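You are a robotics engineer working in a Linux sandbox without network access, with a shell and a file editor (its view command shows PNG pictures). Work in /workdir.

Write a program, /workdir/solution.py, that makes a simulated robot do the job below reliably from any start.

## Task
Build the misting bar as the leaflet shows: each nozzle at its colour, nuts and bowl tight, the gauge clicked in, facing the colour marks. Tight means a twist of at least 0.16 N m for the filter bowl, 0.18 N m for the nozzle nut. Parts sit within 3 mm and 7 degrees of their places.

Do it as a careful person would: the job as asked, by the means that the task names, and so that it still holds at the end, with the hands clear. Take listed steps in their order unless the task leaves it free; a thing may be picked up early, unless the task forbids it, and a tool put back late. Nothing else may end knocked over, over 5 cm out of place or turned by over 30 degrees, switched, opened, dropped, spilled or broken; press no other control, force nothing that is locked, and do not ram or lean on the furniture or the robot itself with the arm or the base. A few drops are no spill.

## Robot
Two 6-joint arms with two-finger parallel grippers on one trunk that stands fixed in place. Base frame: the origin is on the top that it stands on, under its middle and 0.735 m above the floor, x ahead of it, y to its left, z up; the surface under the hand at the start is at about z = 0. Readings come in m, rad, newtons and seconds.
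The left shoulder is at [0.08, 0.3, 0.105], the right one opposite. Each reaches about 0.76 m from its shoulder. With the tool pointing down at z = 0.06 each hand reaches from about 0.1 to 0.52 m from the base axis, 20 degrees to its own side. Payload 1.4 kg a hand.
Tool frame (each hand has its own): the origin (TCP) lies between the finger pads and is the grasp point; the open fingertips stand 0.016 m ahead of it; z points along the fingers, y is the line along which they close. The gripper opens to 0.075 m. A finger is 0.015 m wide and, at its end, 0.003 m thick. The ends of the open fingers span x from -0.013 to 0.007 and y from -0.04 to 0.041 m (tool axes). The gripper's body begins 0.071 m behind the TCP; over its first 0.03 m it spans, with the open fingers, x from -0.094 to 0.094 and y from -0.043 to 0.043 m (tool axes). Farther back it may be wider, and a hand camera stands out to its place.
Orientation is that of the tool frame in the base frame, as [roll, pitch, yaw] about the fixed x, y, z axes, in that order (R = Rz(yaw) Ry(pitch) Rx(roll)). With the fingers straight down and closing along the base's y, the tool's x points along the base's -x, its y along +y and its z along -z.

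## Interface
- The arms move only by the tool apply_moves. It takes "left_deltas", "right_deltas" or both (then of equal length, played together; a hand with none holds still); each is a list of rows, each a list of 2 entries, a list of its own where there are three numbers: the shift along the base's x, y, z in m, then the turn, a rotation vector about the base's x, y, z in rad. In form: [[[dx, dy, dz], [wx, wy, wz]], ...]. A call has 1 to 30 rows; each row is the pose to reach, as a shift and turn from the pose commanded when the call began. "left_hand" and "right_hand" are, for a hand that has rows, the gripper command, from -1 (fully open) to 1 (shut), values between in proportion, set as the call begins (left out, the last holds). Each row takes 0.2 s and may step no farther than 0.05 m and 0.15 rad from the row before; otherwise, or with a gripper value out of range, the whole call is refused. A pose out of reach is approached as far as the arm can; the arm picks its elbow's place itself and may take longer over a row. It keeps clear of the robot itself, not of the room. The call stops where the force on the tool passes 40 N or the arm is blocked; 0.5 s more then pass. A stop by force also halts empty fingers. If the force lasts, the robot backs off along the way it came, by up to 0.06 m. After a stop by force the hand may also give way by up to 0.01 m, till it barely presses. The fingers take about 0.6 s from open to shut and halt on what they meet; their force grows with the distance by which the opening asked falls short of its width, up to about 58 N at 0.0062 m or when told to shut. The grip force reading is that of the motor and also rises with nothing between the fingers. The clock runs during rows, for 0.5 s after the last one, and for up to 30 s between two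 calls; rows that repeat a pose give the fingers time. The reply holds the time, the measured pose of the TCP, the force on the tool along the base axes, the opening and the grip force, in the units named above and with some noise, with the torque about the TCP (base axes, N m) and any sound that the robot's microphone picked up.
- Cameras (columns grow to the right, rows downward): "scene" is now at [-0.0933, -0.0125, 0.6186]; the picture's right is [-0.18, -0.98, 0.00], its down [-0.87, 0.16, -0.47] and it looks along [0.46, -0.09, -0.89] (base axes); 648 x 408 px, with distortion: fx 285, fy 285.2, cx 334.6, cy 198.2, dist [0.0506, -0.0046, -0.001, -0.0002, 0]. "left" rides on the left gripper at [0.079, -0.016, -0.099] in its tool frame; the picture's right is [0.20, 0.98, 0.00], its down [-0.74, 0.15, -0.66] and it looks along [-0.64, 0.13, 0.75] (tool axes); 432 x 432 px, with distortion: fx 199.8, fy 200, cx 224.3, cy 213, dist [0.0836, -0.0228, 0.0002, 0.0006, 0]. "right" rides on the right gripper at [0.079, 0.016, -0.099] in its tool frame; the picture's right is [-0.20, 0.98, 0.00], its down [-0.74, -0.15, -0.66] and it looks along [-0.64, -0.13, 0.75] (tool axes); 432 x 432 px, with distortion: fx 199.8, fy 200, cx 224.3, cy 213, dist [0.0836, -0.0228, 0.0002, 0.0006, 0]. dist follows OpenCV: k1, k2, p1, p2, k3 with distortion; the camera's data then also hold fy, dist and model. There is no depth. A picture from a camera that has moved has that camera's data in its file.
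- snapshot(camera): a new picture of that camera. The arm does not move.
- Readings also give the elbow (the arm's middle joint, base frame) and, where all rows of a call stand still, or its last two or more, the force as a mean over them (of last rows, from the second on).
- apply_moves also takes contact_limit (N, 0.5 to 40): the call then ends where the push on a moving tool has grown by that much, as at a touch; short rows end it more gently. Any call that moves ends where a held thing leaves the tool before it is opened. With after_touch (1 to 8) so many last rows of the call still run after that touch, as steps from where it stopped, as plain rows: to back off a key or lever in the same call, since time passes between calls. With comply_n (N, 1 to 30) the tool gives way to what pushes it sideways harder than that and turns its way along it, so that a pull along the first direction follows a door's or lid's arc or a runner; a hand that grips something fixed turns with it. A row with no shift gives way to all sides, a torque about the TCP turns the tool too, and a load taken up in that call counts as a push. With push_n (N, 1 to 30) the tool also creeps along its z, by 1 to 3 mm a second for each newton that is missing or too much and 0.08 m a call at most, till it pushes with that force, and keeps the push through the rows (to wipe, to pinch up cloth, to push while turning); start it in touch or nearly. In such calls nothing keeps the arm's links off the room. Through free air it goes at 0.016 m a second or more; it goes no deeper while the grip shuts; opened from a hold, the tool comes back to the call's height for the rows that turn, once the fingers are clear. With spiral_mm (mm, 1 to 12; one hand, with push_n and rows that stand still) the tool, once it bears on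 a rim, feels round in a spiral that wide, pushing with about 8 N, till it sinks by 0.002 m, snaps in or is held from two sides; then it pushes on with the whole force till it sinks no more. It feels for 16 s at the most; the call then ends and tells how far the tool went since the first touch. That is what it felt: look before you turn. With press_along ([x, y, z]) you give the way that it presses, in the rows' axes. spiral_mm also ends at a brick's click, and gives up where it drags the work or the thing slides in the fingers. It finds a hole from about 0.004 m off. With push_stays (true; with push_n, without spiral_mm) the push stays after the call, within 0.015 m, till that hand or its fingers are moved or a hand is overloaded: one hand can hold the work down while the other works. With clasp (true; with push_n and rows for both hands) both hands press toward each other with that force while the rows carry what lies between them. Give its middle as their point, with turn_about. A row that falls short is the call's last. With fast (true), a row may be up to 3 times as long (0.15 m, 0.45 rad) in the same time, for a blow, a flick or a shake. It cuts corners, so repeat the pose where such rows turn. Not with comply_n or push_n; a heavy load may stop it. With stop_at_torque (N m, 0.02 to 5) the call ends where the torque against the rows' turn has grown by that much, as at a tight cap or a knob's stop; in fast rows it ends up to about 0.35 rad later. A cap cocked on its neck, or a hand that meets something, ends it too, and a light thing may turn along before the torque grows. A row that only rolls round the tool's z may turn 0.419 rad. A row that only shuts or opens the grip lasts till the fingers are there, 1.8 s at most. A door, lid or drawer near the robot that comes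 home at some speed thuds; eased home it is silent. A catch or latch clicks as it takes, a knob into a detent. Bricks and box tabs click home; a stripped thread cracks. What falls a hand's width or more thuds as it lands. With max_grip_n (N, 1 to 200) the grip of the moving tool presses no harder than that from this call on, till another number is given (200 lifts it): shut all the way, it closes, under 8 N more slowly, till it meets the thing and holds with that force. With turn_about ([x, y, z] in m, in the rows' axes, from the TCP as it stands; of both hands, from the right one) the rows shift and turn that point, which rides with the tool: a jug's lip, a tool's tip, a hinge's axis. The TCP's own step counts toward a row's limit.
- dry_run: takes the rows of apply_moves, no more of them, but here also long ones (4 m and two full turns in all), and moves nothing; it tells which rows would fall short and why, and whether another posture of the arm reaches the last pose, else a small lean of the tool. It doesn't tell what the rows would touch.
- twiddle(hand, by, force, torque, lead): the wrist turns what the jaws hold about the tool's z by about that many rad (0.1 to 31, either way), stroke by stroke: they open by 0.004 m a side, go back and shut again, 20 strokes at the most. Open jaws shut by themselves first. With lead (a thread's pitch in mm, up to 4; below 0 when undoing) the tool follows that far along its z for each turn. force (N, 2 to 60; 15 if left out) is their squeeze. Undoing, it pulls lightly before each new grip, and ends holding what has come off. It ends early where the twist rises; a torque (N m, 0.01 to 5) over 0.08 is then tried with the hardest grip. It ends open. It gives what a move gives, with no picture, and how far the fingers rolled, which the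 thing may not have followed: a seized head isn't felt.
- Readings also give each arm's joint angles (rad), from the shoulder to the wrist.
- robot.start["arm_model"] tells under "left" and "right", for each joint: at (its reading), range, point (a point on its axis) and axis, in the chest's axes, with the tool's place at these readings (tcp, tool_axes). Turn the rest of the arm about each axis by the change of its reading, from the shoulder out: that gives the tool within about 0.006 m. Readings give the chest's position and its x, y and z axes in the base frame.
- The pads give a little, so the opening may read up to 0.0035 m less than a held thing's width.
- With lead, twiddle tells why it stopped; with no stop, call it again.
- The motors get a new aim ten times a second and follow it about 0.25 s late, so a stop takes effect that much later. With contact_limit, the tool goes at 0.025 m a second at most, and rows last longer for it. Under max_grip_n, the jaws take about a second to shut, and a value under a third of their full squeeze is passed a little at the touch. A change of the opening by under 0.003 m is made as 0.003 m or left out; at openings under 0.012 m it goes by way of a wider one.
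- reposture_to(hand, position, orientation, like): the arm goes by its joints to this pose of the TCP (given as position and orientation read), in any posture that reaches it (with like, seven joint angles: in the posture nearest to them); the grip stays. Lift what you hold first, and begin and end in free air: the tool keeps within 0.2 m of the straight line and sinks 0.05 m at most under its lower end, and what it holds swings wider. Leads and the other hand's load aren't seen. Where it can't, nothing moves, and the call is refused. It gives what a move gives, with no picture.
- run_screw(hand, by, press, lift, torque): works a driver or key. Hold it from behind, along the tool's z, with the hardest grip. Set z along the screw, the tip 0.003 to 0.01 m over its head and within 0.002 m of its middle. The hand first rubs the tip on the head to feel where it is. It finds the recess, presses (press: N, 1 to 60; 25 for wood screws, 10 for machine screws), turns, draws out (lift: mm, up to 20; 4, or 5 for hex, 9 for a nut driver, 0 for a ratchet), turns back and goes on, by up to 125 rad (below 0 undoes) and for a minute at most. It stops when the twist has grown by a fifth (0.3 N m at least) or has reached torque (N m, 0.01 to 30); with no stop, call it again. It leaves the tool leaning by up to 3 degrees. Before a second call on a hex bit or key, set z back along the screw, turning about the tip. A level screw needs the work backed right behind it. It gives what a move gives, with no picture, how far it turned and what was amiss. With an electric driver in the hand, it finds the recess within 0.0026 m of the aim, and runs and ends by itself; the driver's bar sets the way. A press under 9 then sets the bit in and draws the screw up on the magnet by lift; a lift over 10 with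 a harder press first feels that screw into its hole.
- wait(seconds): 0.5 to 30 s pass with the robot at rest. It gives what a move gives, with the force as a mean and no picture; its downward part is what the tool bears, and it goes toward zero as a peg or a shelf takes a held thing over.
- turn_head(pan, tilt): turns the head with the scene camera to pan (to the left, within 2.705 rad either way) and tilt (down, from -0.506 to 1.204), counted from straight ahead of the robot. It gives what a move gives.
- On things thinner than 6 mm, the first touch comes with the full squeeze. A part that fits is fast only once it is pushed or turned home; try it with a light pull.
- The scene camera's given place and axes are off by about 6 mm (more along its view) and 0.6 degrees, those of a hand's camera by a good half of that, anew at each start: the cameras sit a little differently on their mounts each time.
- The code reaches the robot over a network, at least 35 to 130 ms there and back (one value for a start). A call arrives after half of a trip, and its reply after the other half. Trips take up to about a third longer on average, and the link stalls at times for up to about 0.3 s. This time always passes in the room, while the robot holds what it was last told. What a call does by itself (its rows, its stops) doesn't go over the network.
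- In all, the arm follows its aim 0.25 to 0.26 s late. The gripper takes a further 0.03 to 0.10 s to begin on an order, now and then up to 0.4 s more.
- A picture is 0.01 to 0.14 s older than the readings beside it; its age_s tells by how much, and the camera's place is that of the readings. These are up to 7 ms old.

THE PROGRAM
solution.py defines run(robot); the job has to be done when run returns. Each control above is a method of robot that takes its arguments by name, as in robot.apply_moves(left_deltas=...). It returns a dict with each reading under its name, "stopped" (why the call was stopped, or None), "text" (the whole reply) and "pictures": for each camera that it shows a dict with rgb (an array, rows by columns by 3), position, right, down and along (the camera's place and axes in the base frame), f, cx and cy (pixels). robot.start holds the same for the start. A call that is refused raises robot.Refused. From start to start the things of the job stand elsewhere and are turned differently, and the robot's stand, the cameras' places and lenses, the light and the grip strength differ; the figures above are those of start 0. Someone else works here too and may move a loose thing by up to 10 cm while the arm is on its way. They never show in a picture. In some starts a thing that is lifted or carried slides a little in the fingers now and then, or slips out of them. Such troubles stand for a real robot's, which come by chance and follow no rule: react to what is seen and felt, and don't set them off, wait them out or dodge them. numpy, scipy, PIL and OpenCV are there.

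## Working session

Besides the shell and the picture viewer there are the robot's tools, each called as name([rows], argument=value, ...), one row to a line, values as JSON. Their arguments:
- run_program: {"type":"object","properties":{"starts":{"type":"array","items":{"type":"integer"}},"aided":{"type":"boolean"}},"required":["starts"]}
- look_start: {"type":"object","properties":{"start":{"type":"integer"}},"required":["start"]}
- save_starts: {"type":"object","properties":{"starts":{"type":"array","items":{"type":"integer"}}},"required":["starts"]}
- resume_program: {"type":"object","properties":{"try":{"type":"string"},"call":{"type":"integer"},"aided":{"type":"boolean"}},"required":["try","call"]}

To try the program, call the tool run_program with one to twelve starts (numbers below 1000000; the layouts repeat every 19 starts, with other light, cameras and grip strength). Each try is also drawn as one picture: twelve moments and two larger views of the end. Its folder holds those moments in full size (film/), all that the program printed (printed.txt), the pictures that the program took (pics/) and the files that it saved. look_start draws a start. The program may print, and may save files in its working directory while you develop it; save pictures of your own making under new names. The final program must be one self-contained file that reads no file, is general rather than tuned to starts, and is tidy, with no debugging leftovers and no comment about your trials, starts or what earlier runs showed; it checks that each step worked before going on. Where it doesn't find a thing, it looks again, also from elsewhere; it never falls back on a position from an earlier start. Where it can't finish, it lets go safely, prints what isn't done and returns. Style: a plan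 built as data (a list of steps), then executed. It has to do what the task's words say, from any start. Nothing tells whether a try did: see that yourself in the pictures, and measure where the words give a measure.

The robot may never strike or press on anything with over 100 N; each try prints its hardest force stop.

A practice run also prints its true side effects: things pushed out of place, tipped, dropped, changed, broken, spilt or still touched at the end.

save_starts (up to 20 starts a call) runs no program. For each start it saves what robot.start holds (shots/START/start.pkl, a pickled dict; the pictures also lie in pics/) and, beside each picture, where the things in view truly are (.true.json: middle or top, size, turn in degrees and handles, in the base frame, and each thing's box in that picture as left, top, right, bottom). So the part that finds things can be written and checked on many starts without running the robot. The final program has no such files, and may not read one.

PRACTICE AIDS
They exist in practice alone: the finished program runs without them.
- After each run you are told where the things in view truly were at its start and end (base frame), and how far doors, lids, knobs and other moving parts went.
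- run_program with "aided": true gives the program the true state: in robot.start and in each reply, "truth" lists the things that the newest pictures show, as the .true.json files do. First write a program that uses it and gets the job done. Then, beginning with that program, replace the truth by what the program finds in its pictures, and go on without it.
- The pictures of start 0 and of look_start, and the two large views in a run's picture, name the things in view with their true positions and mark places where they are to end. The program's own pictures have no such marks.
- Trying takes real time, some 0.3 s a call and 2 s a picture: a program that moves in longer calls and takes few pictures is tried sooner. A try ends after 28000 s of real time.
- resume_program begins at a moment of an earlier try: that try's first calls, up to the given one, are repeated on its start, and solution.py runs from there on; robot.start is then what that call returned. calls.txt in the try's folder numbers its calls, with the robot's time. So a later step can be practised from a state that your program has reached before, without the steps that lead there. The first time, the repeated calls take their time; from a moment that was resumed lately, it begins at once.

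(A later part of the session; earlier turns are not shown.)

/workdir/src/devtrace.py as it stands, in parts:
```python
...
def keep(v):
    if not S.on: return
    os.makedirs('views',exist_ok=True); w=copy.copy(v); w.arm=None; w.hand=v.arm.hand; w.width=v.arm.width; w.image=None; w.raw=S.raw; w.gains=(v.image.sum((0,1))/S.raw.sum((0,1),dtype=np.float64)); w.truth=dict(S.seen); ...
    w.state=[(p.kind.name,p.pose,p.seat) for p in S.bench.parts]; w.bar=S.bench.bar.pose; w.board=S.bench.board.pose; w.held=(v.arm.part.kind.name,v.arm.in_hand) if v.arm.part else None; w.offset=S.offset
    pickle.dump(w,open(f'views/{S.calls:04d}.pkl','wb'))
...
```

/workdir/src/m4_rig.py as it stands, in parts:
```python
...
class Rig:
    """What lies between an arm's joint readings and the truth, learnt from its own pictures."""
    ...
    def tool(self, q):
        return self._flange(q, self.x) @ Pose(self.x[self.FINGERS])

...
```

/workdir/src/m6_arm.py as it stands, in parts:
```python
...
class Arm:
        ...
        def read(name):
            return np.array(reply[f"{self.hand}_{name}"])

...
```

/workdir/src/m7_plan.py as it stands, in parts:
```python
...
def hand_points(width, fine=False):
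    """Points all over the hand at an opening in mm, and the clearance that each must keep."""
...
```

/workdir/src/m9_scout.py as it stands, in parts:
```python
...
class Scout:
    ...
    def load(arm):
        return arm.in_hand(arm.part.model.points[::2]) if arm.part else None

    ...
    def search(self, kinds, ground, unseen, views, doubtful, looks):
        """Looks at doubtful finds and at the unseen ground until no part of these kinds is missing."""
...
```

```bash
cd /workdir; cat dev/vw.py | head -30; cat src/m4_rig.py | sed -n 1,80p; python3 - <<'E'
import pickle,numpy as np,sys,cv2
sys.path.insert(0,'src')
from m7_plan import *
np.set_printoptions(precision=1,suppress=True,linewidth=200)
T=[]
for run,c in ((10,346),(10,348),(10,367),(20,472),(20,483),(20,501)):
    try: v=pickle.load(open(f'/workdir/runs/016_start{run}/views/{c:04d}.pkl','rb'))
    except Exception as e: print(e); continue
    rig=Rig(v.hand,v.mount); rig.x=v.x; t=rig.tool(v.links); P=t(hand_points(round(v.width*1e3),True)[0])
    print(run,c,t.p*1e3,'lowest',P[P[:,2].argmin()]*1e3, v.x[:6]/DEG, v.x[6:12]*1e3)
    T.append(cv2.resize(v.raw[20:280,70:330][::-1,::-1,::-1],(450,450),interpolation=cv2.INTER_CUBIC))
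T+=[T[0]*0]*(-len(T)%3)
cv2.imwrite('pics/v.png',np.vstack([np.hstack(T[i:i+3]) for i in range(0,len(T),3)]))
E
```

```text
# saved views of a run
import os; os.environ['OMP_NUM_THREADS']='1'
import sys,glob,time,types; sys.path.insert(0,'/workdir/src')
from mb_job import *
KINDS={k.name:k for k in KIT}; BAR,BOARD,SUR,BACK,STAND=bar_model(),board_model(),surroundings_model(),backdrop_model(),stand_model()
def getview(run,call):
    v=pickle.load(open(glob.glob(f'/workdir/runs/{run}/views/{call:04d}.pkl')[0],'rb')); v.image=v.raw.astype(np.float32)*np.float32(v.gains); v.call=call; v.run=run
    v.barb,v.boardb=Body(BAR,v.bar),Body(BOARD,v.board); v.fix=[v.barb,v.boardb,Body(SUR,v.board),Body(BACK,v.board),Body(STAND,Pose())]
    v.parts=[Part(KINDS[n].model,p,kind=KINDS[n],seat=s) for n,p,s in v.state]; v.tool=v.robot[0].pose
    v.true=Pose(np.r_[RED[int(run.split('start')[-1].split('_')[0])%19],0]*1e-3)@v.board.inv
    return v
def calls(run): return [int(f[-8:-4]) for f in sorted(glob.glob(f'/workdir/runs/{run}/views/*.pkl'))]
def truth(v,name): return [t for t in v.truth.values() if NAME.get(t['name'],t['name'].replace('mist ',''))==name]
def sheet(T,c=6,out='v'):
    T=T+[T[0]*0]*(-len(T)%c); cv2.imwrite(f'/workdir/pics/{out}.png',np.vstack([np.hstack(T[i:i+c]) for i in range(0,len(T),c)])[:,:,::-1])
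def tile(v,bodies,label,centre=None,radius=.04,size=256):
    crop=(216,216,216) if centre is None else (*v.pixel(centre),min(radius*v.focal[0]/max((centre-v.pose.p)@v.pose.axis,.05),216))
    im=draw(v,[(v.pixel(b.pose(v.outline(b,list(bodies),3.).points)),c) for b,c in zip(bodies,[(255,0,255)]+[(0,255,255)]*20)],crop,size)[::-1,::-1].copy()
    for col,w in (((0,0,0),3),((255,255,0),1)): cv2.putText(im,label,(3,13),0,.42,col,w,cv2.LINE_AA)
    return im
from m3_models import *  # dev

# ---------------------------------------------------------------- calibration of an arm

def gravity_load(hand, q):
    """Rough torque of the arm's own weight on each joint."""
    tool, links = chain(hand, q)
    outward = unit(links[0] - shoulder(hand))
    reach = np.stack([(p * outward).sum(-1) for p in links + [links[3] + 0.06 * tool.axis]], -1)
    load = np.zeros(q.shape)
    for j in range(3):
        load[..., j + 1] = (reach[..., j + 1:] - reach[..., j:j + 1]) @ np.array([12.0, 7.1, 6.2, 5.9])[j:]
    return load


class Rig:
    """What lies between an arm's joint readings and the truth, learnt from its own pictures."""

    ZERO, BASE, MOUNT, FINGERS, FLEX = slice(0, 6), slice(6, 9), slice(9, 15), slice(15, 18), slice(18, 24)
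    USUAL = np.r_[np.zeros(18), np.array([0, 0.06, 0.16, 0.26, 0, 0]) * DEG]
    SIGMA = np.r_[0.02, 0.02, 0.02, 0.05, 0.05, 0.05, [0.015] * 3, [0.0035] * 3, [0.005] * 3, [0.001] * 3,
                  np.array([1e-3, 0.03, 0.1, 0.12, 1e-3, 1e-3]) * DEG]
    BLUR = np.diag(np.r_[[0.3 * MM] * 3, [0.08 * DEG] * 3] ** 2)

    def __init__(self, hand, mount):
        self.hand, self.mount = hand, mount
        self.x = self.USUAL.copy()

    def _flange(self, q, x):
        return forward(self.hand, q + x[self.ZERO] + x[self.FLEX] * gravity_load(self.hand, q)).shifted(x[self.BASE])

    def camera(self, q, x=None):
        x = self.x if x is None else x
        return self._flange(q, x) @ self.mount.nudged(x[self.MOUNT])

    def tool(self, q):
        return self._flange(q, self.x) @ Pose(self.x[self.FINGERS])

    def joints(self, pose):
        """The joint readings at which the tool truly has this pose."""
        x = self.x
        q = inverse(self.hand, (pose @ Pose(-x[self.FINGERS])).shifted(-x[self.BASE])) - x[self.ZERO]
        return q - x[self.FLEX] * gravity_load(self.hand, np.nan_to_num(q))

    def slopes(self, q, point):
        """How a point in the tool's frame moves with each joint."""
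        places = self.tool(q + 1e-5 * np.vstack([np.zeros(6), np.eye(6)]))(point)
        return (places[1:] - places[0]).T / 1e-5

    def swung(self, q, point, height):
        """The joint angles after the shoulder alone has taken a point of the tool to this height."""
        for _ in range(3):
            q = q + SHOULDER * (height - self.tool(q)(point)[2]) / self.slopes(q, point)[2, 1]
        return q

    def solve(self, sightings, fingers):
        """sightings: (joints, camera pose, information); fingers: (tool origin in the camera's axes, information).
        Returns by how many standard deviations each sighting is missed."""
        def root(information, blur):
            return np.linalg.cholesky(np.linalg.inv(np.linalg.inv(information + 1e2 * np.eye(len(blur))) + blur)).T

        q = np.array([s[0] for s in sightings])
        roots = [root(s[2], self.BLUR) for s in sightings] + [root(f[1], np.eye(3) * MM**2) for f in fingers]
        seen = Pose([s[1].p for s in sightings], np.array([s[1].R for s in sightings]))

        def misses(x):
            tool = self.mount.nudged(x[self.MOUNT]).inv(x[self.FINGERS])
            return [r @ d for r, d in zip(roots, [*self.camera(q, x).minus(seen), *(tool - f[0] for f in fingers)])]

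        for step in range(6):
            now = misses(self.x)
            weight = np.concatenate([np.full(len(m), 1 / (1 + m @ m / 16) if step else 1.0) for m in now])
            miss = np.concatenate(now)
            J = np.stack([np.concatenate(misses(self.x + 1e-6 * e)) - miss for e in np.eye(len(self.x))], 1) / 1e-6
            information = J.T @ (J * weight[:, None]) + np.diag(self.SIGMA**-2)
            self.x = self.x - np.linalg.solve(information, J.T @ (weight * miss) + (self.x - self.USUAL) / self.SIGMA**2)
        return np.array([norm(m) for m in misses(self.x)[:len(sightings)]])
10 346 [ 194.9 -465.1   56.8] lowest [ 202.5 -450.8   39.7] [-0.4 -0.3 -0.3 -0.9  1.2  2. ] [-3.9  3.6  1.   0.3 -0.3 -1.6]
10 348 [ 198.1 -463.4   28.2] lowest [ 203.2 -478.4   12.1] [-0.4 -0.1 -0.3 -0.9  1.2  2. ] [-3.9  3.7  1.3  0.4 -0.4 -1.7]
10 367 [ 200.8 -462.2   29.8] lowest [ 210.8 -450.8   12.7] [-0.5  0.1 -0.3 -0.9  1.1  2. ] [-3.9  3.7  1.9  0.6 -0.6 -1.8]
20 472 [212.1   8.3  34.1] lowest [209.1  -6.7  18.1] [ 0.9 -0.6  0.3 -1.8  1.5  0.6] [ 9.6 -7.2  2.5 -4.3  4.   5.7]
20 483 [216.    5.8  29. ] lowest [93.7 35.5  7.7] [-0.3 -0.5 -0.2  2.1  1.9 -0.7] [ 19.5 -13.1  -0.9  -3.3   1.6   4.5]
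20 501 [217.    9.8  30.4] lowest [212.1  -4.8  13.4] [-0.3 -0.5 -0.1  2.1  1.9 -0.7] [ 19.6 -13.1  -0.7  -3.3   1.6   4.5]
```

View /workdir/pics/v.png

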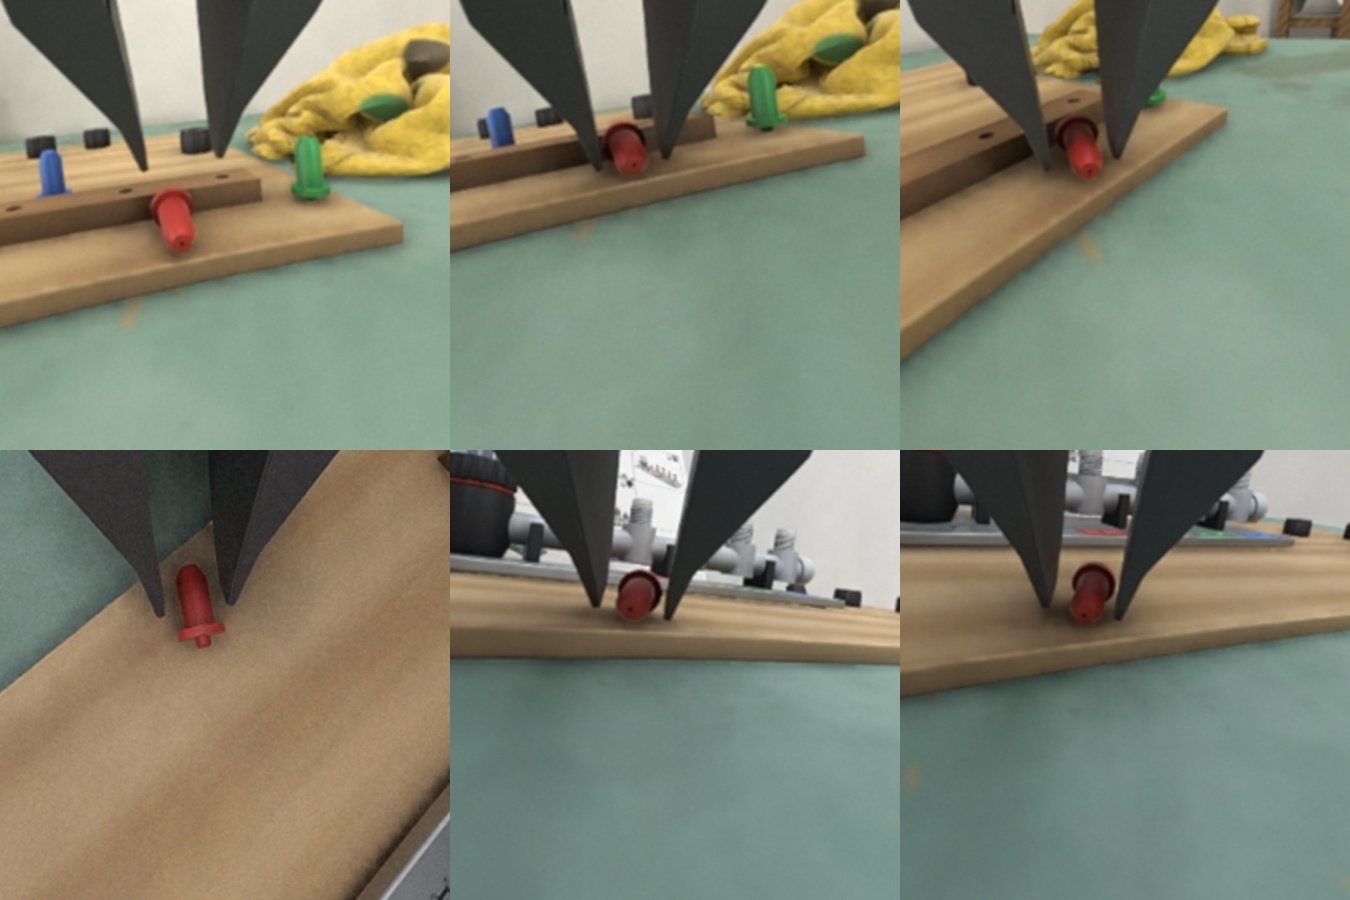

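```bash
cd /workdir; f(){ echo "#### $1"; awk "/=====.*$2/{f=1} f" runs/016_start$1/log.txt | grep -E "!!!|leg|tap|GONE|pick at|gripped|recheck|put down|found|apply_moves" | sed 's/np.float64//g; s/array//g; s/  */ /g' | cut -c1-170 | tail -n +$3 | head -$4; }; f 16 strainer 1 60 | tail -26;  f 18 strainer 1 26
```

```text
[474 934s c81] --- leg right tilt 30 style 1 (0, 0) total 0.7 [1.04 0.7 1.19 1.05 1.42 1.63] goal
[477 942s c82] recheck 1.20 strainer [246.6 155.2 39.2] tip 40 | err [ 2.6 -0.8 15.2] tilt 0 yaw -22.0 true [244. 156. 24.]
[477 942s c82] !!! the strainer has moved
[477 942s c83] --- leg right tilt 40 style 1 (0, 0) total 0.9 [ 1.31 0.81 0.96 1.17 1.63 -1.04] goal
[479 950s c83] recheck 0.87 strainer [242.7 161.3 36.5] tip 78 | err [-1.3 5.3 12.5] tilt 0 yaw -22.0 true [244. 156. 24.]
[479 950s c83] !!! the strainer has moved
[479 950s c84] --- leg right tilt -45 style 1 (0, 0) total 1.8 [ 1.11 0.58 1.42 0.69 1.17 -0.66] goal
[481 953s c84] recheck 0.29 strainer [242.4 156.7 36.9] tip 76 | err [-1.6 0.7 12.9] tilt 0 yaw -22.0 true [244. 156. 24.]
[481 953s c85] !!! the strainer is not where it was
[484 964s c86] found 1.65 strainer [244.4 155.8 23.9] tip 1 | err [ 0.4 -0.2 -0.1] tilt 0 yaw -22.0 true [244. 156. 24.]
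[484 964s c86] --- leg right tilt 15 style 3 (0, 0) total 2.9 [ 1.2 0.81 0.98 1.08 1.46 -0.43] goal
[487 975s c87] recheck 0.74 strainer [244.7 155.9 39.6] tip 39 | err [ 0.7 -0.1 15.6] tilt 0 yaw -22.0 true [244. 156. 24.]
[487 975s c87] !!! the strainer has moved
[487 975s c87] --- leg right tilt -15 style 1 (0, 0) total 0.6 [ 1.18 0.6 1.32 0.77 1.49 -0.12] goal
[489 978s c88] recheck 0.77 strainer [245.4 157. 40.1] tip 179 | err [ 1.4 1. 16.1] tilt 0 yaw -22.0 true [244. 156. 24.]
[489 978s c88] !!! the strainer has moved
[489 978s c91] --- leg right tilt -130 style 2 (0, 0) total 6.4 [ 1.11 0.36 1.95 -0.03 1.26 -0.2 ] (([205. , 10.2, 13.8]), False)
[491 984s c92] recheck -0.72 strainer [245.5 162.1 40.2] tip 179 | err [ 1.5 6.1 16.2] tilt 0 yaw -22.0 true [244. 156. 24.]
[491 984s c92] !!! the strainer is not where it was
[494 995s c94] found 1.63 strainer [244.7 156.1 24. ] tip 1 | err [ 0.7 0.1 -0. ] tilt 0 yaw -22.0 true [244. 156. 24.]
[494 995s c94] --- leg right tilt 15 style 3 (0, 0) total 3.0 [ 1.2 0.83 0.94 1.13 1.43 -0.57] goal
[497 1005s c94] recheck 0.75 strainer [244.3 156.3 40. ] tip 179 | err [ 0.3 0.3 16. ] tilt 0 yaw -22.0 true [244. 156. 24.]
[497 1005s c95] !!! the strainer has moved
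[497 1005s c99] --- leg right tilt -135 style 2 (0.5, 0) total 6.4 [1.19 0.35 1.91 0.04 1.53 0.04] (([205. , 10.2, 13.8]), False)
[499 1013s c99] recheck 0.03 strainer [247.3 162. 39.8] tip 179 | err [ 3.3 6. 15.8] tilt 0 yaw -22.0 true [244. 156. 24.]
[499 1013s c100] !!! the strainer is not where it was
#### 18
[310 629s c64] --- leg right tilt 15 style 1 (0, 0) total 0.3 [ 1.02 0.32 1.79 0.77 1.54 -0.13] goal
[314 639s c64] recheck 1.31 strainer [249.7 13.5 19.5] tip 0 | err [ 1.7 2.5 -0.5] tilt 0 yaw 63.0 true [248. 11. 20.]
[318 646s c65] pick at [ 0.4 -0.6 -0.7] [-0.5 0.5 -0.2]
[319 648s c65] gripped 0.0174 0.0178
[341 689s c67] tap 0 sunk 8.6 [ 1.4 -0.9 -8.6] bearing 2.1
[347 696s c68] --- leg left tilt 35 style 1 (0, 0) total 0.8 [0.38 0.1 2.17 0.3 1.7 0.21] goal
[349 701s c68] recheck 1.41 strainer [411.9 173.3 19.4] tip 0 | err [ 0.9 -0.7 -0.6] tilt 0 yaw -100.0 true [411. 174. 20.]
[355 710s c69] pick at [-0.8 0.5 -0.2] [0.5 0.5 0.2]
[356 712s c69] gripped 0.0174 0.0178
[386 762s c71] tap 0 sunk 1.5 [-1.1 2.1 -1.5] bearing 3.3
[401 781s c73] tap 1 sunk 10.7 [ -0.6 0.4 -10.7] bearing 2.2
[407 789s c75] --- leg right tilt 35 style 1 (0, 0) total 1.0 [ 1.11 0.95 0.84 0.73 1.57 -0.02] goal
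[410 801s c75] recheck 1.68 strainer [321. 233.6 19.8] tip 0 | err [ 1. 0.6 -0.2] tilt 0 yaw 62.0 true [320. 233. 20.]
[416 813s c75] pick at [-0.8 -1. -2.5] [-2. 0.2 -0.4]
[417 814s c76] gripped 0.0174 0.0178
[445 864s c79] tap 0 sunk 9.5 [ 0.1 0.2 -9.5] bearing 2.9
[451 871s c80] !!! the bar has moved
[458 888s c81] --- leg right tilt 15 style 1 (0, 0) total 0.5 [0.25 0.14 1.8 0.95 1.6 0.09] goal
[461 897s c82] recheck 0.00 strainer [ 375.9 -220.8 73.3] tip 0 | err [ 0.9 0.2 -0.7] tilt 0 yaw 48.0 true [ 375. -221. 74.]
[461 897s c82] !!! the strainer is not where it was
[461 897s c83] --- leg right tilt 40 style 1 (0, 0) total 1.0 [ 1.3 0.54 1.64 0.3 1.31 -0.34] goal
[463 904s c83] recheck 1.08 strainer [164.8 209.1 10.6] tip 1 | err [ 1.8 10.1 -0.4] tilt 0 yaw 114.0 true [163. 199. 11.]
[463 904s c83] !!! the strainer has moved
[463 904s c84] --- leg left tilt -5 style 1 (0, 0) total 2.9 [ 0.44 -0.25 2.46 1.02 1.51 0.65] (([259. , 106.3, 13.5]), True)
[466 916s c85] recheck 1.46 strainer [165.2 198.9 10.5] tip 0 | err [ 2.2 -0.1 -0.5] tilt 0 yaw 114.0 true [163. 199. 11.]
[466 916s c85] !!! the strainer has moved
```

```bash
cd /workdir; f(){ echo "#### $1"; awk "/=====.*$2/{f=1} f" runs/016_start$1/log.txt | grep -E "$5" | sed 's/np.float64//g; s/array//g; s/  */ /g' | cut -c1-150 | tail -n +$3 | head -$4; }; f 18 strainer 5 9 '!!!'; f 14 strainer 1 22 '!!!|leg|pick at|tap|put down'; f 21 strainer 1 22 '!!!|leg|tap'; f 36 screen 1 16 '!!!'; f 22 nozzle 1 3 '!!!|found'
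python3 - <<'E'
import glob,cv2,numpy as np,re
def pick(run,lo,hi,pat): return [f for f in sorted(glob.glob(f'runs/016_start{run}/tiles/*.jpg')) if lo<=int(f.split('/')[-1][5:9])<=hi and re.search(pat,f)]
F=pick(16,475,499,'doubt|found')[:9]+pick(18,460,470,'recheck')[:3]
T=[cv2.imread(f) for f in F]; c=6; T+=[T[0]*0]*(-len(T)%c)
cv2.imwrite('pics/v.png',np.vstack([np.hstack(T[i:i+c]) for i in range(0,len(T),c)]))
E
```

```text
#### 18
[469 927s c86] !!! the strainer has moved
[469 927s c87] !!! the left arm cannot get out of the way
[472 938s c88] !!! the strainer has moved
[475 949s c90] !!! the strainer has moved
[478 960s c92] !!! the strainer has moved
[481 972s c93] !!! the strainer has moved
#### 14
[198 424s c48] --- leg right tilt 15 style 1 (0, 0) total 0.3 [ 1.16 0.58 1.4 0.86 1.58 -0.09] goal
[207 442s c48] pick at [-0. -2.2 2. ] [ 0.5 -1.8 0.2]
[223 466s c50] tap 0 sunk 2.7 [-0.2 -0.3 -2.7] bearing 4.6
[246 504s c51] tap 1 sunk 1.6 [-0.8 -0.8 -1.6] bearing 4.3
[270 544s c52] tap 2 sunk 2.5 [-0.9 -1.9 -2.5] bearing 4.1
[292 578s c54] tap 3 sunk -1.8 [0.7 0.8 1.8] bearing 4.3
[316 618s c55] tap 4 sunk 0.0 [-2.2 -1.9 -0. ] bearing 4.3
[337 653s c57] tap 5 sunk 2.2 [-0.4 -2.6 -2.2] bearing 3.9
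[359 692s c59] tap 6 sunk -1.4 [-1.5 -0.4 1.4] bearing 3.8
[379 724s c61] tap 7 sunk -0.8 [-2.9 -3.6 0.8] bearing 3.6
[401 759s c62] tap 8 sunk -4.2 [-0.4 -1.9 4.2] bearing 3.3
[403 760s c63] !!! the strainer does not go in
[408 770s c63] put down 1.1 tip 37
[410 772s c64] --- leg left tilt 20 style 1 (0, 0) total 0.4 [ 0.43 -0.17 2.35 0.67 1.65 0.14] goal
[416 784s c64] pick at [-0.5 0.3 -0.3] [ 0.4 -0.5 -0.6]
[439 820s c66] tap 0 sunk 8.8 [ 1.1 0.6 -8.8] bearing 2.1
[445 827s c71] --- leg right tilt 75 style 2 (0, 0) total 3.5 [0.99 0.4 1.73 1. 1.59 0.97] (([222. , -23.1, 13.8]), False)
[453 850s c72] pick at [ 0.2 -0.5 6.2] [ 1.2 -0.9 -3.6]
[455 853s c72] !!! the fingers missed the strainer
[455 853s c75] --- leg left tilt 80 style 2 (0, 0) total 3.6 [0.97 0.42 1.7 1.05 1.64 0.95] (([208.1, -9.2, 13.8]), False)
[463 874s c76] pick at [-0.4 0.9 -0.4] [0.4 1.7 2.6]
[471 884s c77] put down 1.0 tip 77
#### 21
[215 493s c48] --- leg right tilt 10 style 1 (0, 0) total 0.3 [1.17 0.61 1.34 0.95 1.55 0.09] goal
[239 532s c50] tap 0 sunk 10.2 [ -0.1 -0.1 -10.2] bearing 2.5
[245 538s c51] --- leg left tilt 20 style 1 (0, 0) total 0.4 [0.43 0.03 2.15 0.58 1.54 0.02] goal
[268 579s c52] tap 0 sunk 10.1 [ -0.3 1. -10.1] bearing 2.5
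[274 587s c54] --- leg right tilt 15 style 1 (0, 0) total 0.4 [1.38 0.7 1.19 1.03 1.76 0.94] goal
[313 658s c56] tap 0 sunk 10.1 [ -1.6 -1. -10.1] bearing 2.8
[319 664s c57] !!! the bar has moved
[327 684s c59] --- leg right tilt 0 style 1 (0, 0) total 0.6 [ 0.47 0.21 1.71 1.15 1.55 -0.03] goal
[330 695s c59] !!! the strainer is not where it was
[330 695s c62] --- leg right tilt -75 style 3 (0, 0) total 4.0 [ 1.53 0.48 1.65 0.93 1.8 -0.09] (([172.8, 65.5, 13.8]), False)
[350 730s c64] --- leg right tilt -35 style 2 (0, 0) total 1.6 [ 1.39 -0.03 2.38 0.05 1.77 0.28] goal
[381 789s c68] tap 0 sunk 1.7 [12.8 -3.9 -1.7] bearing 3.4
[399 824s c69] tap 1 sunk -1.9 [9.1 4.5 1.9] bearing 3.1
[425 868s c71] tap 2 sunk -5.0 [ 6.6 10.4 5. ] bearing 6.1
[433 882s c74] !!! the bar has moved
[448 917s c79] --- leg right tilt 75 style 2 (0, 0) total 3.5 [1.09 0.26 1.91 0.92 1.53 1.1 ] (([ 382.9, -472. , 13.8]), False)
[450 927s c80] !!! the strainer has moved
[450 927s c84] --- leg left tilt 75 style 1 (0, 0) total 3.6 [1.06 0.38 1.77 0.97 1.52 1.02] (([172.8, 5.5, 13.8]), False)
[468 965s c86] --- leg right tilt -35 style 2 (0, 0) total 1.6 [ 1.34 -0.26 2.57 0.08 1.74 0.24] goal
[499 1031s c90] tap 0 sunk -2.2 [5.7 0.3 2.2] bearing 2.2
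[522 1070s c91] tap 1 sunk -0.8 [5.6 3.8 0.8] bearing 2.4
[544 1108s c93] tap 2 sunk 0.4 [ 6.5 1.3 -0.4] bearing 4.2
#### 36
[63 150s c34] !!! there is no room for the fingers at the screen
[67 166s c35] !!! the screen has moved
[70 175s c37] !!! the screen has moved
[72 183s c39] !!! the screen has moved
[75 196s c41] !!! the screen has moved
[148 310s c55] !!! the bowl has moved
[183 372s c62] !!! the bowl has moved
[195 396s c63] !!! the fingers missed the bowl
[385 754s c79] !!! the right arm cannot reach that far
[387 757s c81] !!! the strainer is not where it was
[440 855s c88] !!! the fingers missed the strainer
[475 908s c94] !!! the fingers missed the strainer
[485 932s c95] !!! the fingers missed the strainer
[638 1164s c118] !!! the bar has moved
[816 1442s c135] !!! the green nozzle does not go in
[825 1459s c139] !!! the green nozzle has moved
#### 22
[366 664s c77] !!! there is no way to take the red nozzle
[369 677s c78] found 1.77 red nozzle [ 152.2 -316.7 16.4] tip 98 | err [ 0.2 -1.7 -0.6] tilt 99 yaw -83.0 true [ 152. -315. 17.]
[369 677s c81] !!! there is no way to take the red nozzle
```

View /workdir/pics/v.png

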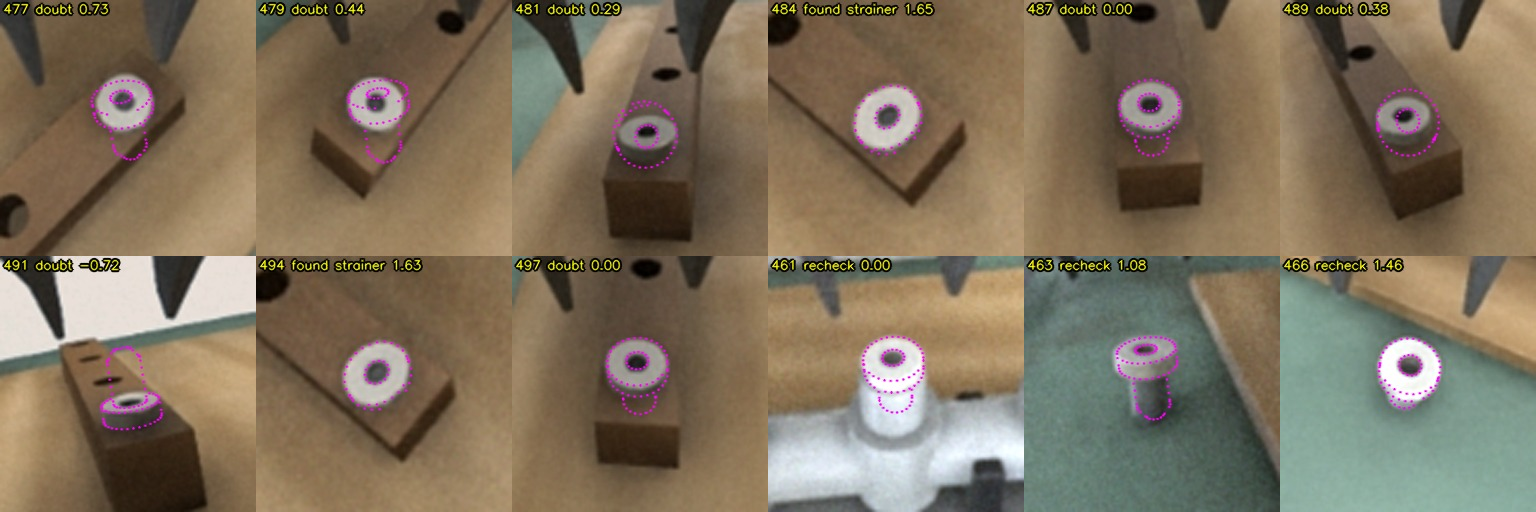

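```bash
cd /workdir; g(){ awk -v lo=$2 -v hi=$3 '{n=substr($1,2)+0} n>=lo && n<=hi' runs/016_start$1/log.txt | grep -E "$4" | sed 's/  */ /g; s/\[ /[/g' | cut -c1-160; }; g 14 205 250 'held|line up|tap|touch|over' | head -24; echo; g 21 352 400 'held|line up|tap|touch|over' | head -22
python3 - <<'E'
import glob,cv2,numpy as np,re
def pick(run,lo,hi,pat): return [f for f in sorted(glob.glob(f'runs/016_start{run}/tiles/*.jpg')) if lo<=int(f.split('/')[-1][5:9])<=hi and re.search(pat,f)]
F=pick(14,205,250,'hover')[:6]+pick(21,352,400,'hover')[:6]+pick(36,640,720,'hover')[:6]
T=[cv2.imread(f) for f in F]; c=6; T+=[T[0]*0]*(-len(T)%c)
cv2.imwrite('pics/v.png',np.vstack([np.hstack(T[i:i+c]) for i in range(0,len(T),c)]))
E
```

```text
[210 445s c48] held 0.89 [-1.3 -0.8 -0.6] [1.6 0.6 -0.4] strainer [246. 98.1 47.3] tip 3 | err [1. 2.1 1.3] tilt 3 yaw 179.0 true [245. 96. 46.]
[212 448s c48] held 0.86 [0.1 -0. -0.1] [-0. 0.5 0. ] strainer [373.2 -9.9 108.6] tip 3 | err [1.2 1.1 -1.4] tilt 4 yaw -178.0 true [372. -11. 110.]
[212 448s c49] over [-2.7 -2.4 0. ] turn 0.3 lean 0 tool 17
[215 450s c49] held 0.75 [-0. 0.8 -0. ] [-1.8 -0. 0.5] strainer [370.5 -12.1 89. ] tip 2 | err [1.5 0.9 -1. ] tilt 1 yaw -177.0 true [369. -13. 90.]
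[215 450s c50] line up [5.8 4.5] -0.6 tip 1.9
[221 463s c50] held 0.86 [0. -0.7 -0.1] [1.6 0.4 -0.4] strainer [376. -7.2 91.4] tip 2 | err [1. 1.8 -1.6] tilt 3 yaw -174.0 true [375. -9. 93.]
[221 463s c50] line up [-0.5 -0.1] 2.2 tip 2.2
[223 466s c50] tap 0 sunk 2.7 [-0.2 -0.3 -2.7] bearing 4.6
[224 466s c50] held 0.81 [0. 0.2 -0. ] [-0.3 0.1 0.1] strainer [374.1 -8.4 87.2] tip 1 | err [1.1 1.6 -0.8] tilt 3 yaw -174.0 true [373. -10. 88.]
[224 466s c50] touch [-1.1 -1.1 -2. ] [-0.8 -2.1 2. ]
[227 468s c50] held 0.77 [0.1 -0.5 0.5] [1.1 0.6 -0.3] strainer [371.2 -11.3 90.8] tip 3 | err [0.2 0.7 0.8] tilt 3 yaw -174.0 true [371. -12. 90.]
[227 468s c50] line up [3.5 5. ] 1.4 tip 2.5
[232 477s c50] held 0.82 [0.4 0.3 -0.2] [-0.6 1.3 0.2] strainer [372.2 -8.7 91.8] tip 3 | err [-0.8 1.3 -0.2] tilt 5 yaw -173.0 true [373. -10. 92.]
[232 477s c51] line up [1.5 2.6] 2.6 tip 2.9
[238 489s c51] held 0.87 [-0. -0.1 -0. ] [0.1 -0.1 -0. ] strainer [372. -8.7 91.5] tip 4 | err [-1. 1.3 0.5] tilt 6 yaw -174.0 true [373. -10. 91.]
[238 489s c51] line up [1.9 2.4] 2.2 tip 4.0
[244 500s c51] held 0.86 [0. 0.2 -0. ] [-0.5 -0.1 0.2] strainer [373. -7.7 92.2] tip 5 | err [-1. 0.3 0.2] tilt 7 yaw -175.0 true [374. -8. 92.]
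[244 500s c51] line up [0.7 0.8] 2.9 tip 5.0
[246 504s c51] tap 1 sunk 1.6 [-0.8 -0.8 -1.6] bearing 4.3
[247 504s c51] held 0.84 [0.2 -0.2 -0.1] [0.6 0.3 -0.2] strainer [372.1 -8.5 88. ] tip 5 | err [-0.9 0.5 -0. ] tilt 7 yaw -175.0 true [373. -9. 88.]
[247 504s c51] touch [-1.7 -1.9 -1.3] [-0.7 -1.6 1.3]
[250 506s c51] held 0.71 [0.2 0.1 0.4] [-0.2 0.8 0.1] strainer [370.2 -11.6 91.8] tip 5 | err [-0.8 -0.6 1.8] tilt 7 yaw -175.0 true [371. -11. 90.]
[250 506s c52] line up [4.4 4.5] 2.4 tip 5.0

[360 745s c66] held 0.89 [0.5 -0.1 -5. ] [-0.8 -10.2 -0.4] strainer [168.7 52.3 47.7] tip 84 | err [1.7 1.3 3.7] tilt 75 yaw -36.0 true [167. 51. 44.]
[362 751s c66] held 0.76 [1.4 0.1 -0.3] [0.1 0.6 0.1] strainer [326.9 -169.7 99.5] tip 3 | err [-1.1 2.3 -0.5] tilt 13 yaw 35.0 true [328. -172. 100.]
[362 751s c66] over [1.2 -1. -0. ] turn 0.9 lean 0 tool 45
[365 754s c66] held 0.78 [0.1 -0. 0.2] [-0. 0.4 -0. ] strainer [328.5 -169.3 94.8] tip 2 | err [-0.5 2.7 -0.2] tilt 14 yaw 36.0 true [329. -172. 95.]
[365 754s c67] line up [-2.6 1.2] 4.8 tip 2.5
[369 764s c67] held 0.84 [-0.1 -0.1 -0.1] [0.3 -0.2 0.3] strainer [329.2 -167.6 94.3] tip 4 | err [0.2 3.4 -0.7] tilt 14 yaw 35.0 true [329. -171. 95.]
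[369 764s c67] line up [-3.3 -0.3] 4.9 tip 4.0
[373 773s c67] held 0.79 [0.2 -0. -0.2] [0.1 0. 0.1] strainer [330.2 -166.9 94.8] tip 5 | err [0.2 3.1 -0.2] tilt 14 yaw 35.0 true [330. -170. 95.]
[373 773s c67] line up [-4.3 -1.4] 5.2 tip 4.6
[377 783s c67] held 0.82 [-0.1 -0. 0.1] [-0. -0. -0.] strainer [330.1 -166.8 94.5] tip 5 | err [0.1 3.2 -0.5] tilt 14 yaw 35.0 true [330. -170. 95.]
[377 783s c68] line up [-4.3 -1.3] 5.1 tip 4.6
[381 789s c68] tap 0 sunk 1.7 [12.8 -3.9 -1.7] bearing 3.4
[382 789s c68] held 0.94 [0. -0.1 0.1] [0.2 0.2 0.2] strainer [338.7 -169.1 87.8] tip 7 | err [0.7 2.9 -2.2] tilt 20 yaw 36.0 true [338. -172. 90.]
[382 789s c68] touch [13.3 -2.2 -1. ] [-0.3 0.1 1. ]
[385 792s c68] held 0.84 [-0.2 0. 0.5] [-0.1 0.4 -0.1] strainer [339.8 -167.9 91.8] tip 8 | err [-0.2 2.1 -0.2] tilt 20 yaw 36.0 true [340. -170. 92.]
[385 792s c68] line up [-14.3 -0.1] 2.1 tip 7.7
[389 802s c68] held 0.97 [0.1 0.1 0.8] [-0.3 1.1 -0.3] strainer [332.4 -163.2 93.8] tip 14 | err [-0.6 3.8 -1.2] tilt 27 yaw 41.0 true [333. -167. 95.]
[389 802s c69] line up [-8.4 -1.2] 4.1 tip 13.9
[393 811s c69] held 0.94 [-0.1 0.1 0.3] [-0.1 -0.2 -0. ] strainer [327.9 -160.2 93.1] tip 17 | err [-1.1 3.8 -0.9] tilt 34 yaw 46.0 true [329. -164. 94.]
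[393 811s c69] line up [-4.3 -3.9] 3.5 tip 17.3
[397 821s c69] held 0.95 [0. 0. -0.] [-0.1 0. -0.1] strainer [328.3 -159.9 92.7] tip 17 | err [-0.7 4.1 -1.3] tilt 34 yaw 46.0 true [329. -164. 94.]
[397 821s c69] line up [-4.6 -4.2] 3.4 tip 17.3
```

View /workdir/pics/v.png

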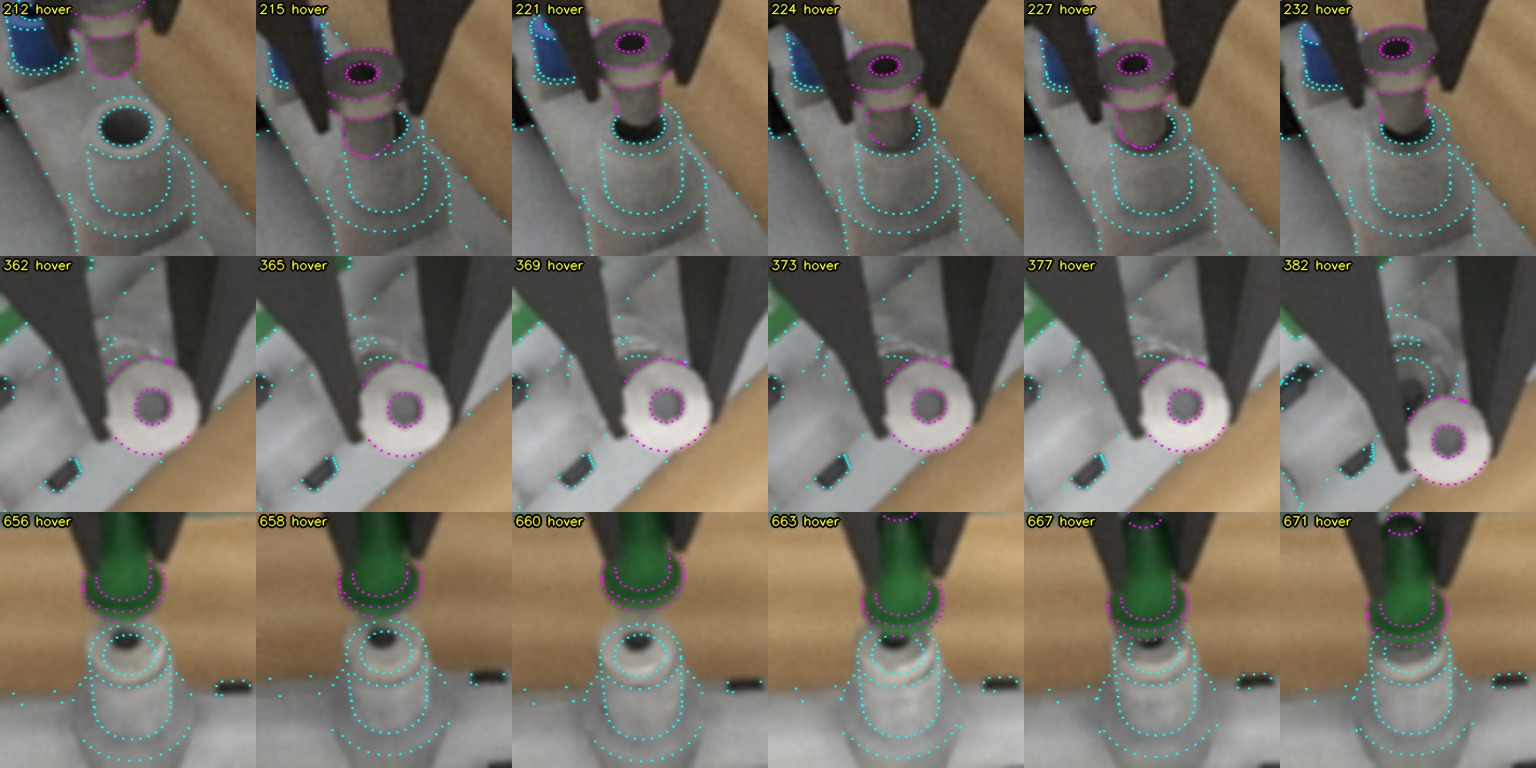

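```bash
cd /workdir; g(){ awk -v lo=$2 -v hi=$3 '{n=substr($1,2)+0} n>=lo && n<=hi' runs/016_start$1/log.txt | grep -E "$4" | sed 's/  */ /g; s/\[ /[/g' | cut -c1-150; }; g 36 600 730 '=====|!!!|tap|touch|over|leg' | head -24; g 36 660 690 'held' | head -5;  echo; g 36 60 76 'recheck|leg' | head -8; echo; g 36 375 490 '!!!|leg|pick at|gripped' | head -14
python3 - <<'E'
import glob,os,re
L=open('/workdir/runs/016_start34/log.txt').read()
T={int(a):int(b) for a,b in re.findall(r'\[(\d+) (\d+)s c',L)}
F=sorted(glob.glob('/workdir/runs/016_start34/views/*.pkl')); P=[(T[int(f[-8:-4])],os.path.getmtime(f)) for f in F if int(f[-8:-4]) in T]
for a,b in zip(P[::60],P[60::60]): print(a[0],b[0],'%.2f'%((b[1]-a[1])/(b[0]-a[0])),end=' | ')
# first-tap statistics
import collections
C=collections.defaultdict(list)
for f in glob.glob('/workdir/runs/016_*/log.txt'):
    step=None
    for l in open(f):
        if '=====' in l: step=[k for k in ('nut','nozzle','strainer','bowl','screen','clear','survey') if k in l.split('=====')[1]][0]
        m=re.search(r'tap (\d) sunk (\S+)',l)
        if m and m[1]=='0': C[step].append(float(m[2]))
print()
for k,v in C.items(): print(k,sorted(v))
E
```

```text
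[607 1125s c115] over [0.5 0.3 -0. ] turn 0.5 lean 0 tool 15
[612 1130s c116] tap 0 sunk 0.9 [-0. 0.4 -0.9] bearing 2.6
[613 1130s c116] touch [-1. 0.5 -0.9] [-0.8 0.3 0.9]
[632 1158s c117] tap 1 sunk 3.7 [-0.4 -0.2 -3.7] bearing 2.3
[638 1164s c118] !!! the bar has moved
[645 1183s c119] ===== green nozzle on its strainer
[645 1183s c120] --- leg right tilt 15 style 3 (0, 0) total 0.3 [0.23 0.17 1.7 1.06 1.54 -0.08] goal
[656 1200s c122] over [-0. -0.2 0. ] turn 3.2 lean 0 tool 13
[658 1202s c122] over [-1.4 -0.2 0. ] turn 3.2 lean 0 tool 10
[660 1203s c123] over [1.3 -2.2 -0. ] turn 1.7 lean 0 tool 13
[675 1227s c124] tap 0 sunk -0.4 [-1.3 -0.3 0.4] bearing 3.2
[676 1227s c124] touch [0.1 -0.3 -0.7] [-0.7 0. 0.7]
[698 1264s c125] tap 1 sunk 0.6 [-0.1 -0.2 -0.6] bearing 4.3
[699 1264s c126] touch [1.2 0. -0.6] [-0.6 0. 0.6]
[715 1290s c127] tap 2 sunk 0.5 [-0.2 -0.7 -0.5] bearing 5.1
[716 1290s c127] touch [0.8 -0.7 -0.3] [-0.3 -0. 0.3]
[724 1299s c128] tap 3 sunk -0.0 [0.3 0.6 0. ] bearing 2.6
[725 1299s c128] touch [0.8 0.4 -0.1] [-0.1 0. 0.1]
[660 1203s c123] held 0.47 [-0.8 -0.1 1.1] [0.1 -2.2 -0. ] green nozzle [376.8 -222. 111.4] tip 4 | err [-2.2 -0. 1.4] tilt 0 yaw 73.0 true [379. -222
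[663 1206s c123] held 0.44 [0.9 0.1 -0.7] [-0.2 2.3 0. ] green nozzle [376.6 -222. 104.4] tip 0 | err [-2.4 0. 2.4] tilt 2 yaw 73.0 true [379. -222. 1
[667 1211s c123] held 0.52 [-0.7 0. 0.9] [0.2 -1.7 -0. ] green nozzle [376.8 -220. 103. ] tip 2 | err [-1.2 0. 2. ] tilt 2 yaw 72.0 true [378. -220. 1
[671 1221s c123] held 0.54 [-0.2 -0. 0.2] [0. -0.4 -0. ] green nozzle [374.7 -220.6 102.8] tip 2 | err [-1.3 -0.6 1.8] tilt 2 yaw 72.0 true [376. -220
[673 1224s c124] held 0.40 [1.1 0.1 -1.5] [-0.2 2.8 0. ] green nozzle [375. -220.5 103.9] tip 1 | err [-2. -0.5 2.9] tilt 2 yaw 72.0 true [377. -220. 

[61 128s c33] --- leg left tilt 70 style 2 (0, 0) total 3.0 [0.8 0.23 2.09 1.09 1.42 0.67] (array([243.9, -64.8, 9. ]), False)
[63 150s c34] recheck 1.41 screen [145.3 112.8 9.5] tip 92 | err [0.3 0.8 -1.5] tilt 90 yaw -99.0 true [145. 112. 11.]
[63 150s c35] --- leg right tilt -65 style 2 (0, 0) total 4.6 [1.2 0.71 1.29 1.3 1.08 -1.86] (array([242.4, 15.2, 9. ]), False)
[67 166s c35] recheck 1.21 screen [134.3 116.1 11.1] tip 91 | err [-10.7 4.1 0.1] tilt 90 yaw -99.0 true [145. 112. 11.]
[67 166s c37] --- leg right tilt 70 style 2 (0, 0) total 3.8 [1.09 0.82 1.21 1.29 1.2 1.15] (array([242.4, 15.2, 9. ]), False)
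[70 175s c37] recheck 1.24 screen [144. 111.8 10. ] tip 92 | err [-1. -0.2 -1. ] tilt 90 yaw -99.0 true [145. 112. 11.]
[70 175s c38] --- leg right tilt -65 style 2 (0, 0) total 5.9 [1.21 0.7 1.3 1.28 1.09 -1.85] (array([242.4, 15.2, 9. ]), False)
[72 183s c39] recheck 1.21 screen [135.5 115.5 11.1] tip 91 | err [-9.5 3.5 0.1] tilt 90 yaw -99.0 true [145. 112. 11.]

[378 742s c79] --- leg right tilt 35 style 1 (0, 0) total 1.0 [1.03 0.99 0.79 0.78 1.54 -0.04] goal
[383 751s c79] pick at [0.6 2.6 -0.3] [-1.4 0.5 0.3]
[384 753s c79] gripped 0.0 0.0178
[385 754s c79] !!! the right arm cannot reach that far
[385 754s c80] --- leg right tilt 40 style 1 (0, 0) total 1.3 [0.99 0.93 0.92 0.67 1.3 -0.36] goal
[387 757s c81] !!! the strainer is not where it was
[387 757s c82] --- leg left tilt -10 style 1 (0, 0) total 3.2 [0.28 -0.23 2.48 1.09 1.54 0.37] (array([250.7, 98.7, 13.5]), True)
[394 780s c83] pick at [-0.7 0.1 0.3] [0.8 1.5 0.4]
[395 781s c83] gripped 0.017 0.0178
[429 830s c87] --- leg right tilt 15 style 1 (0, 0) total 0.7 [1.11 0.66 1.27 1.02 1.44 -0.47] goal
[437 851s c88] pick at [-0.4 -1.8 -5. ] [-1.2 1.7 1.9]
[438 852s c88] gripped 0.024 0.0178
[440 855s c88] !!! the fingers missed the strainer
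[440 855s c88] --- leg right tilt 25 style 3 (0, 0) total 1.5 [1.06 0.57 1.41 0.92 1.24 -0.86] goal
5 374 1.97 | 374 878 2.14 | 878 1257 2.14 | 1257 1644 3.60 | 1644 2069 2.77 | 2069 2433 3.38 | 2433 2886 2.98 | 2886 3336 3.15 | 
screen [0.9, 1.0, 1.0, 1.3, 1.6, 1.7, 1.8, 2.0, 9.8, 10.4, 10.6, 11.5]
bowl [-1.3, -0.5, -0.4, 0.1, 0.3, 0.7, 0.9, 1.0, 1.1, 1.1, 1.7, 2.3, 2.7]
strainer [-6.5, -4.3, -2.2, -2.1, -0.9, -0.6, 0.4, 1.5, 1.7, 2.7, 2.7, 3.0, 3.7, 4.9, 4.9, 5.5, 6.4, 6.7, 6.8, 7.0, 8.6, 8.8, 8.8, 9.0, 9.0, 9.1, 9.4, 9.5, 9.6, 9.7, 9.7, 10.0, 10.1, 10.1, 10.2, 10.5, 11.0, 11.4, 11.9]
nozzle [-16.3, -4.2, -3.7, -0.4, 0.3, 0.9, 1.2, 4.1, 4.3]
nut [-19.7, -18.9, -18.3, -18.0, -17.8, -17.5, -17.0, -16.2, 3.9]
```

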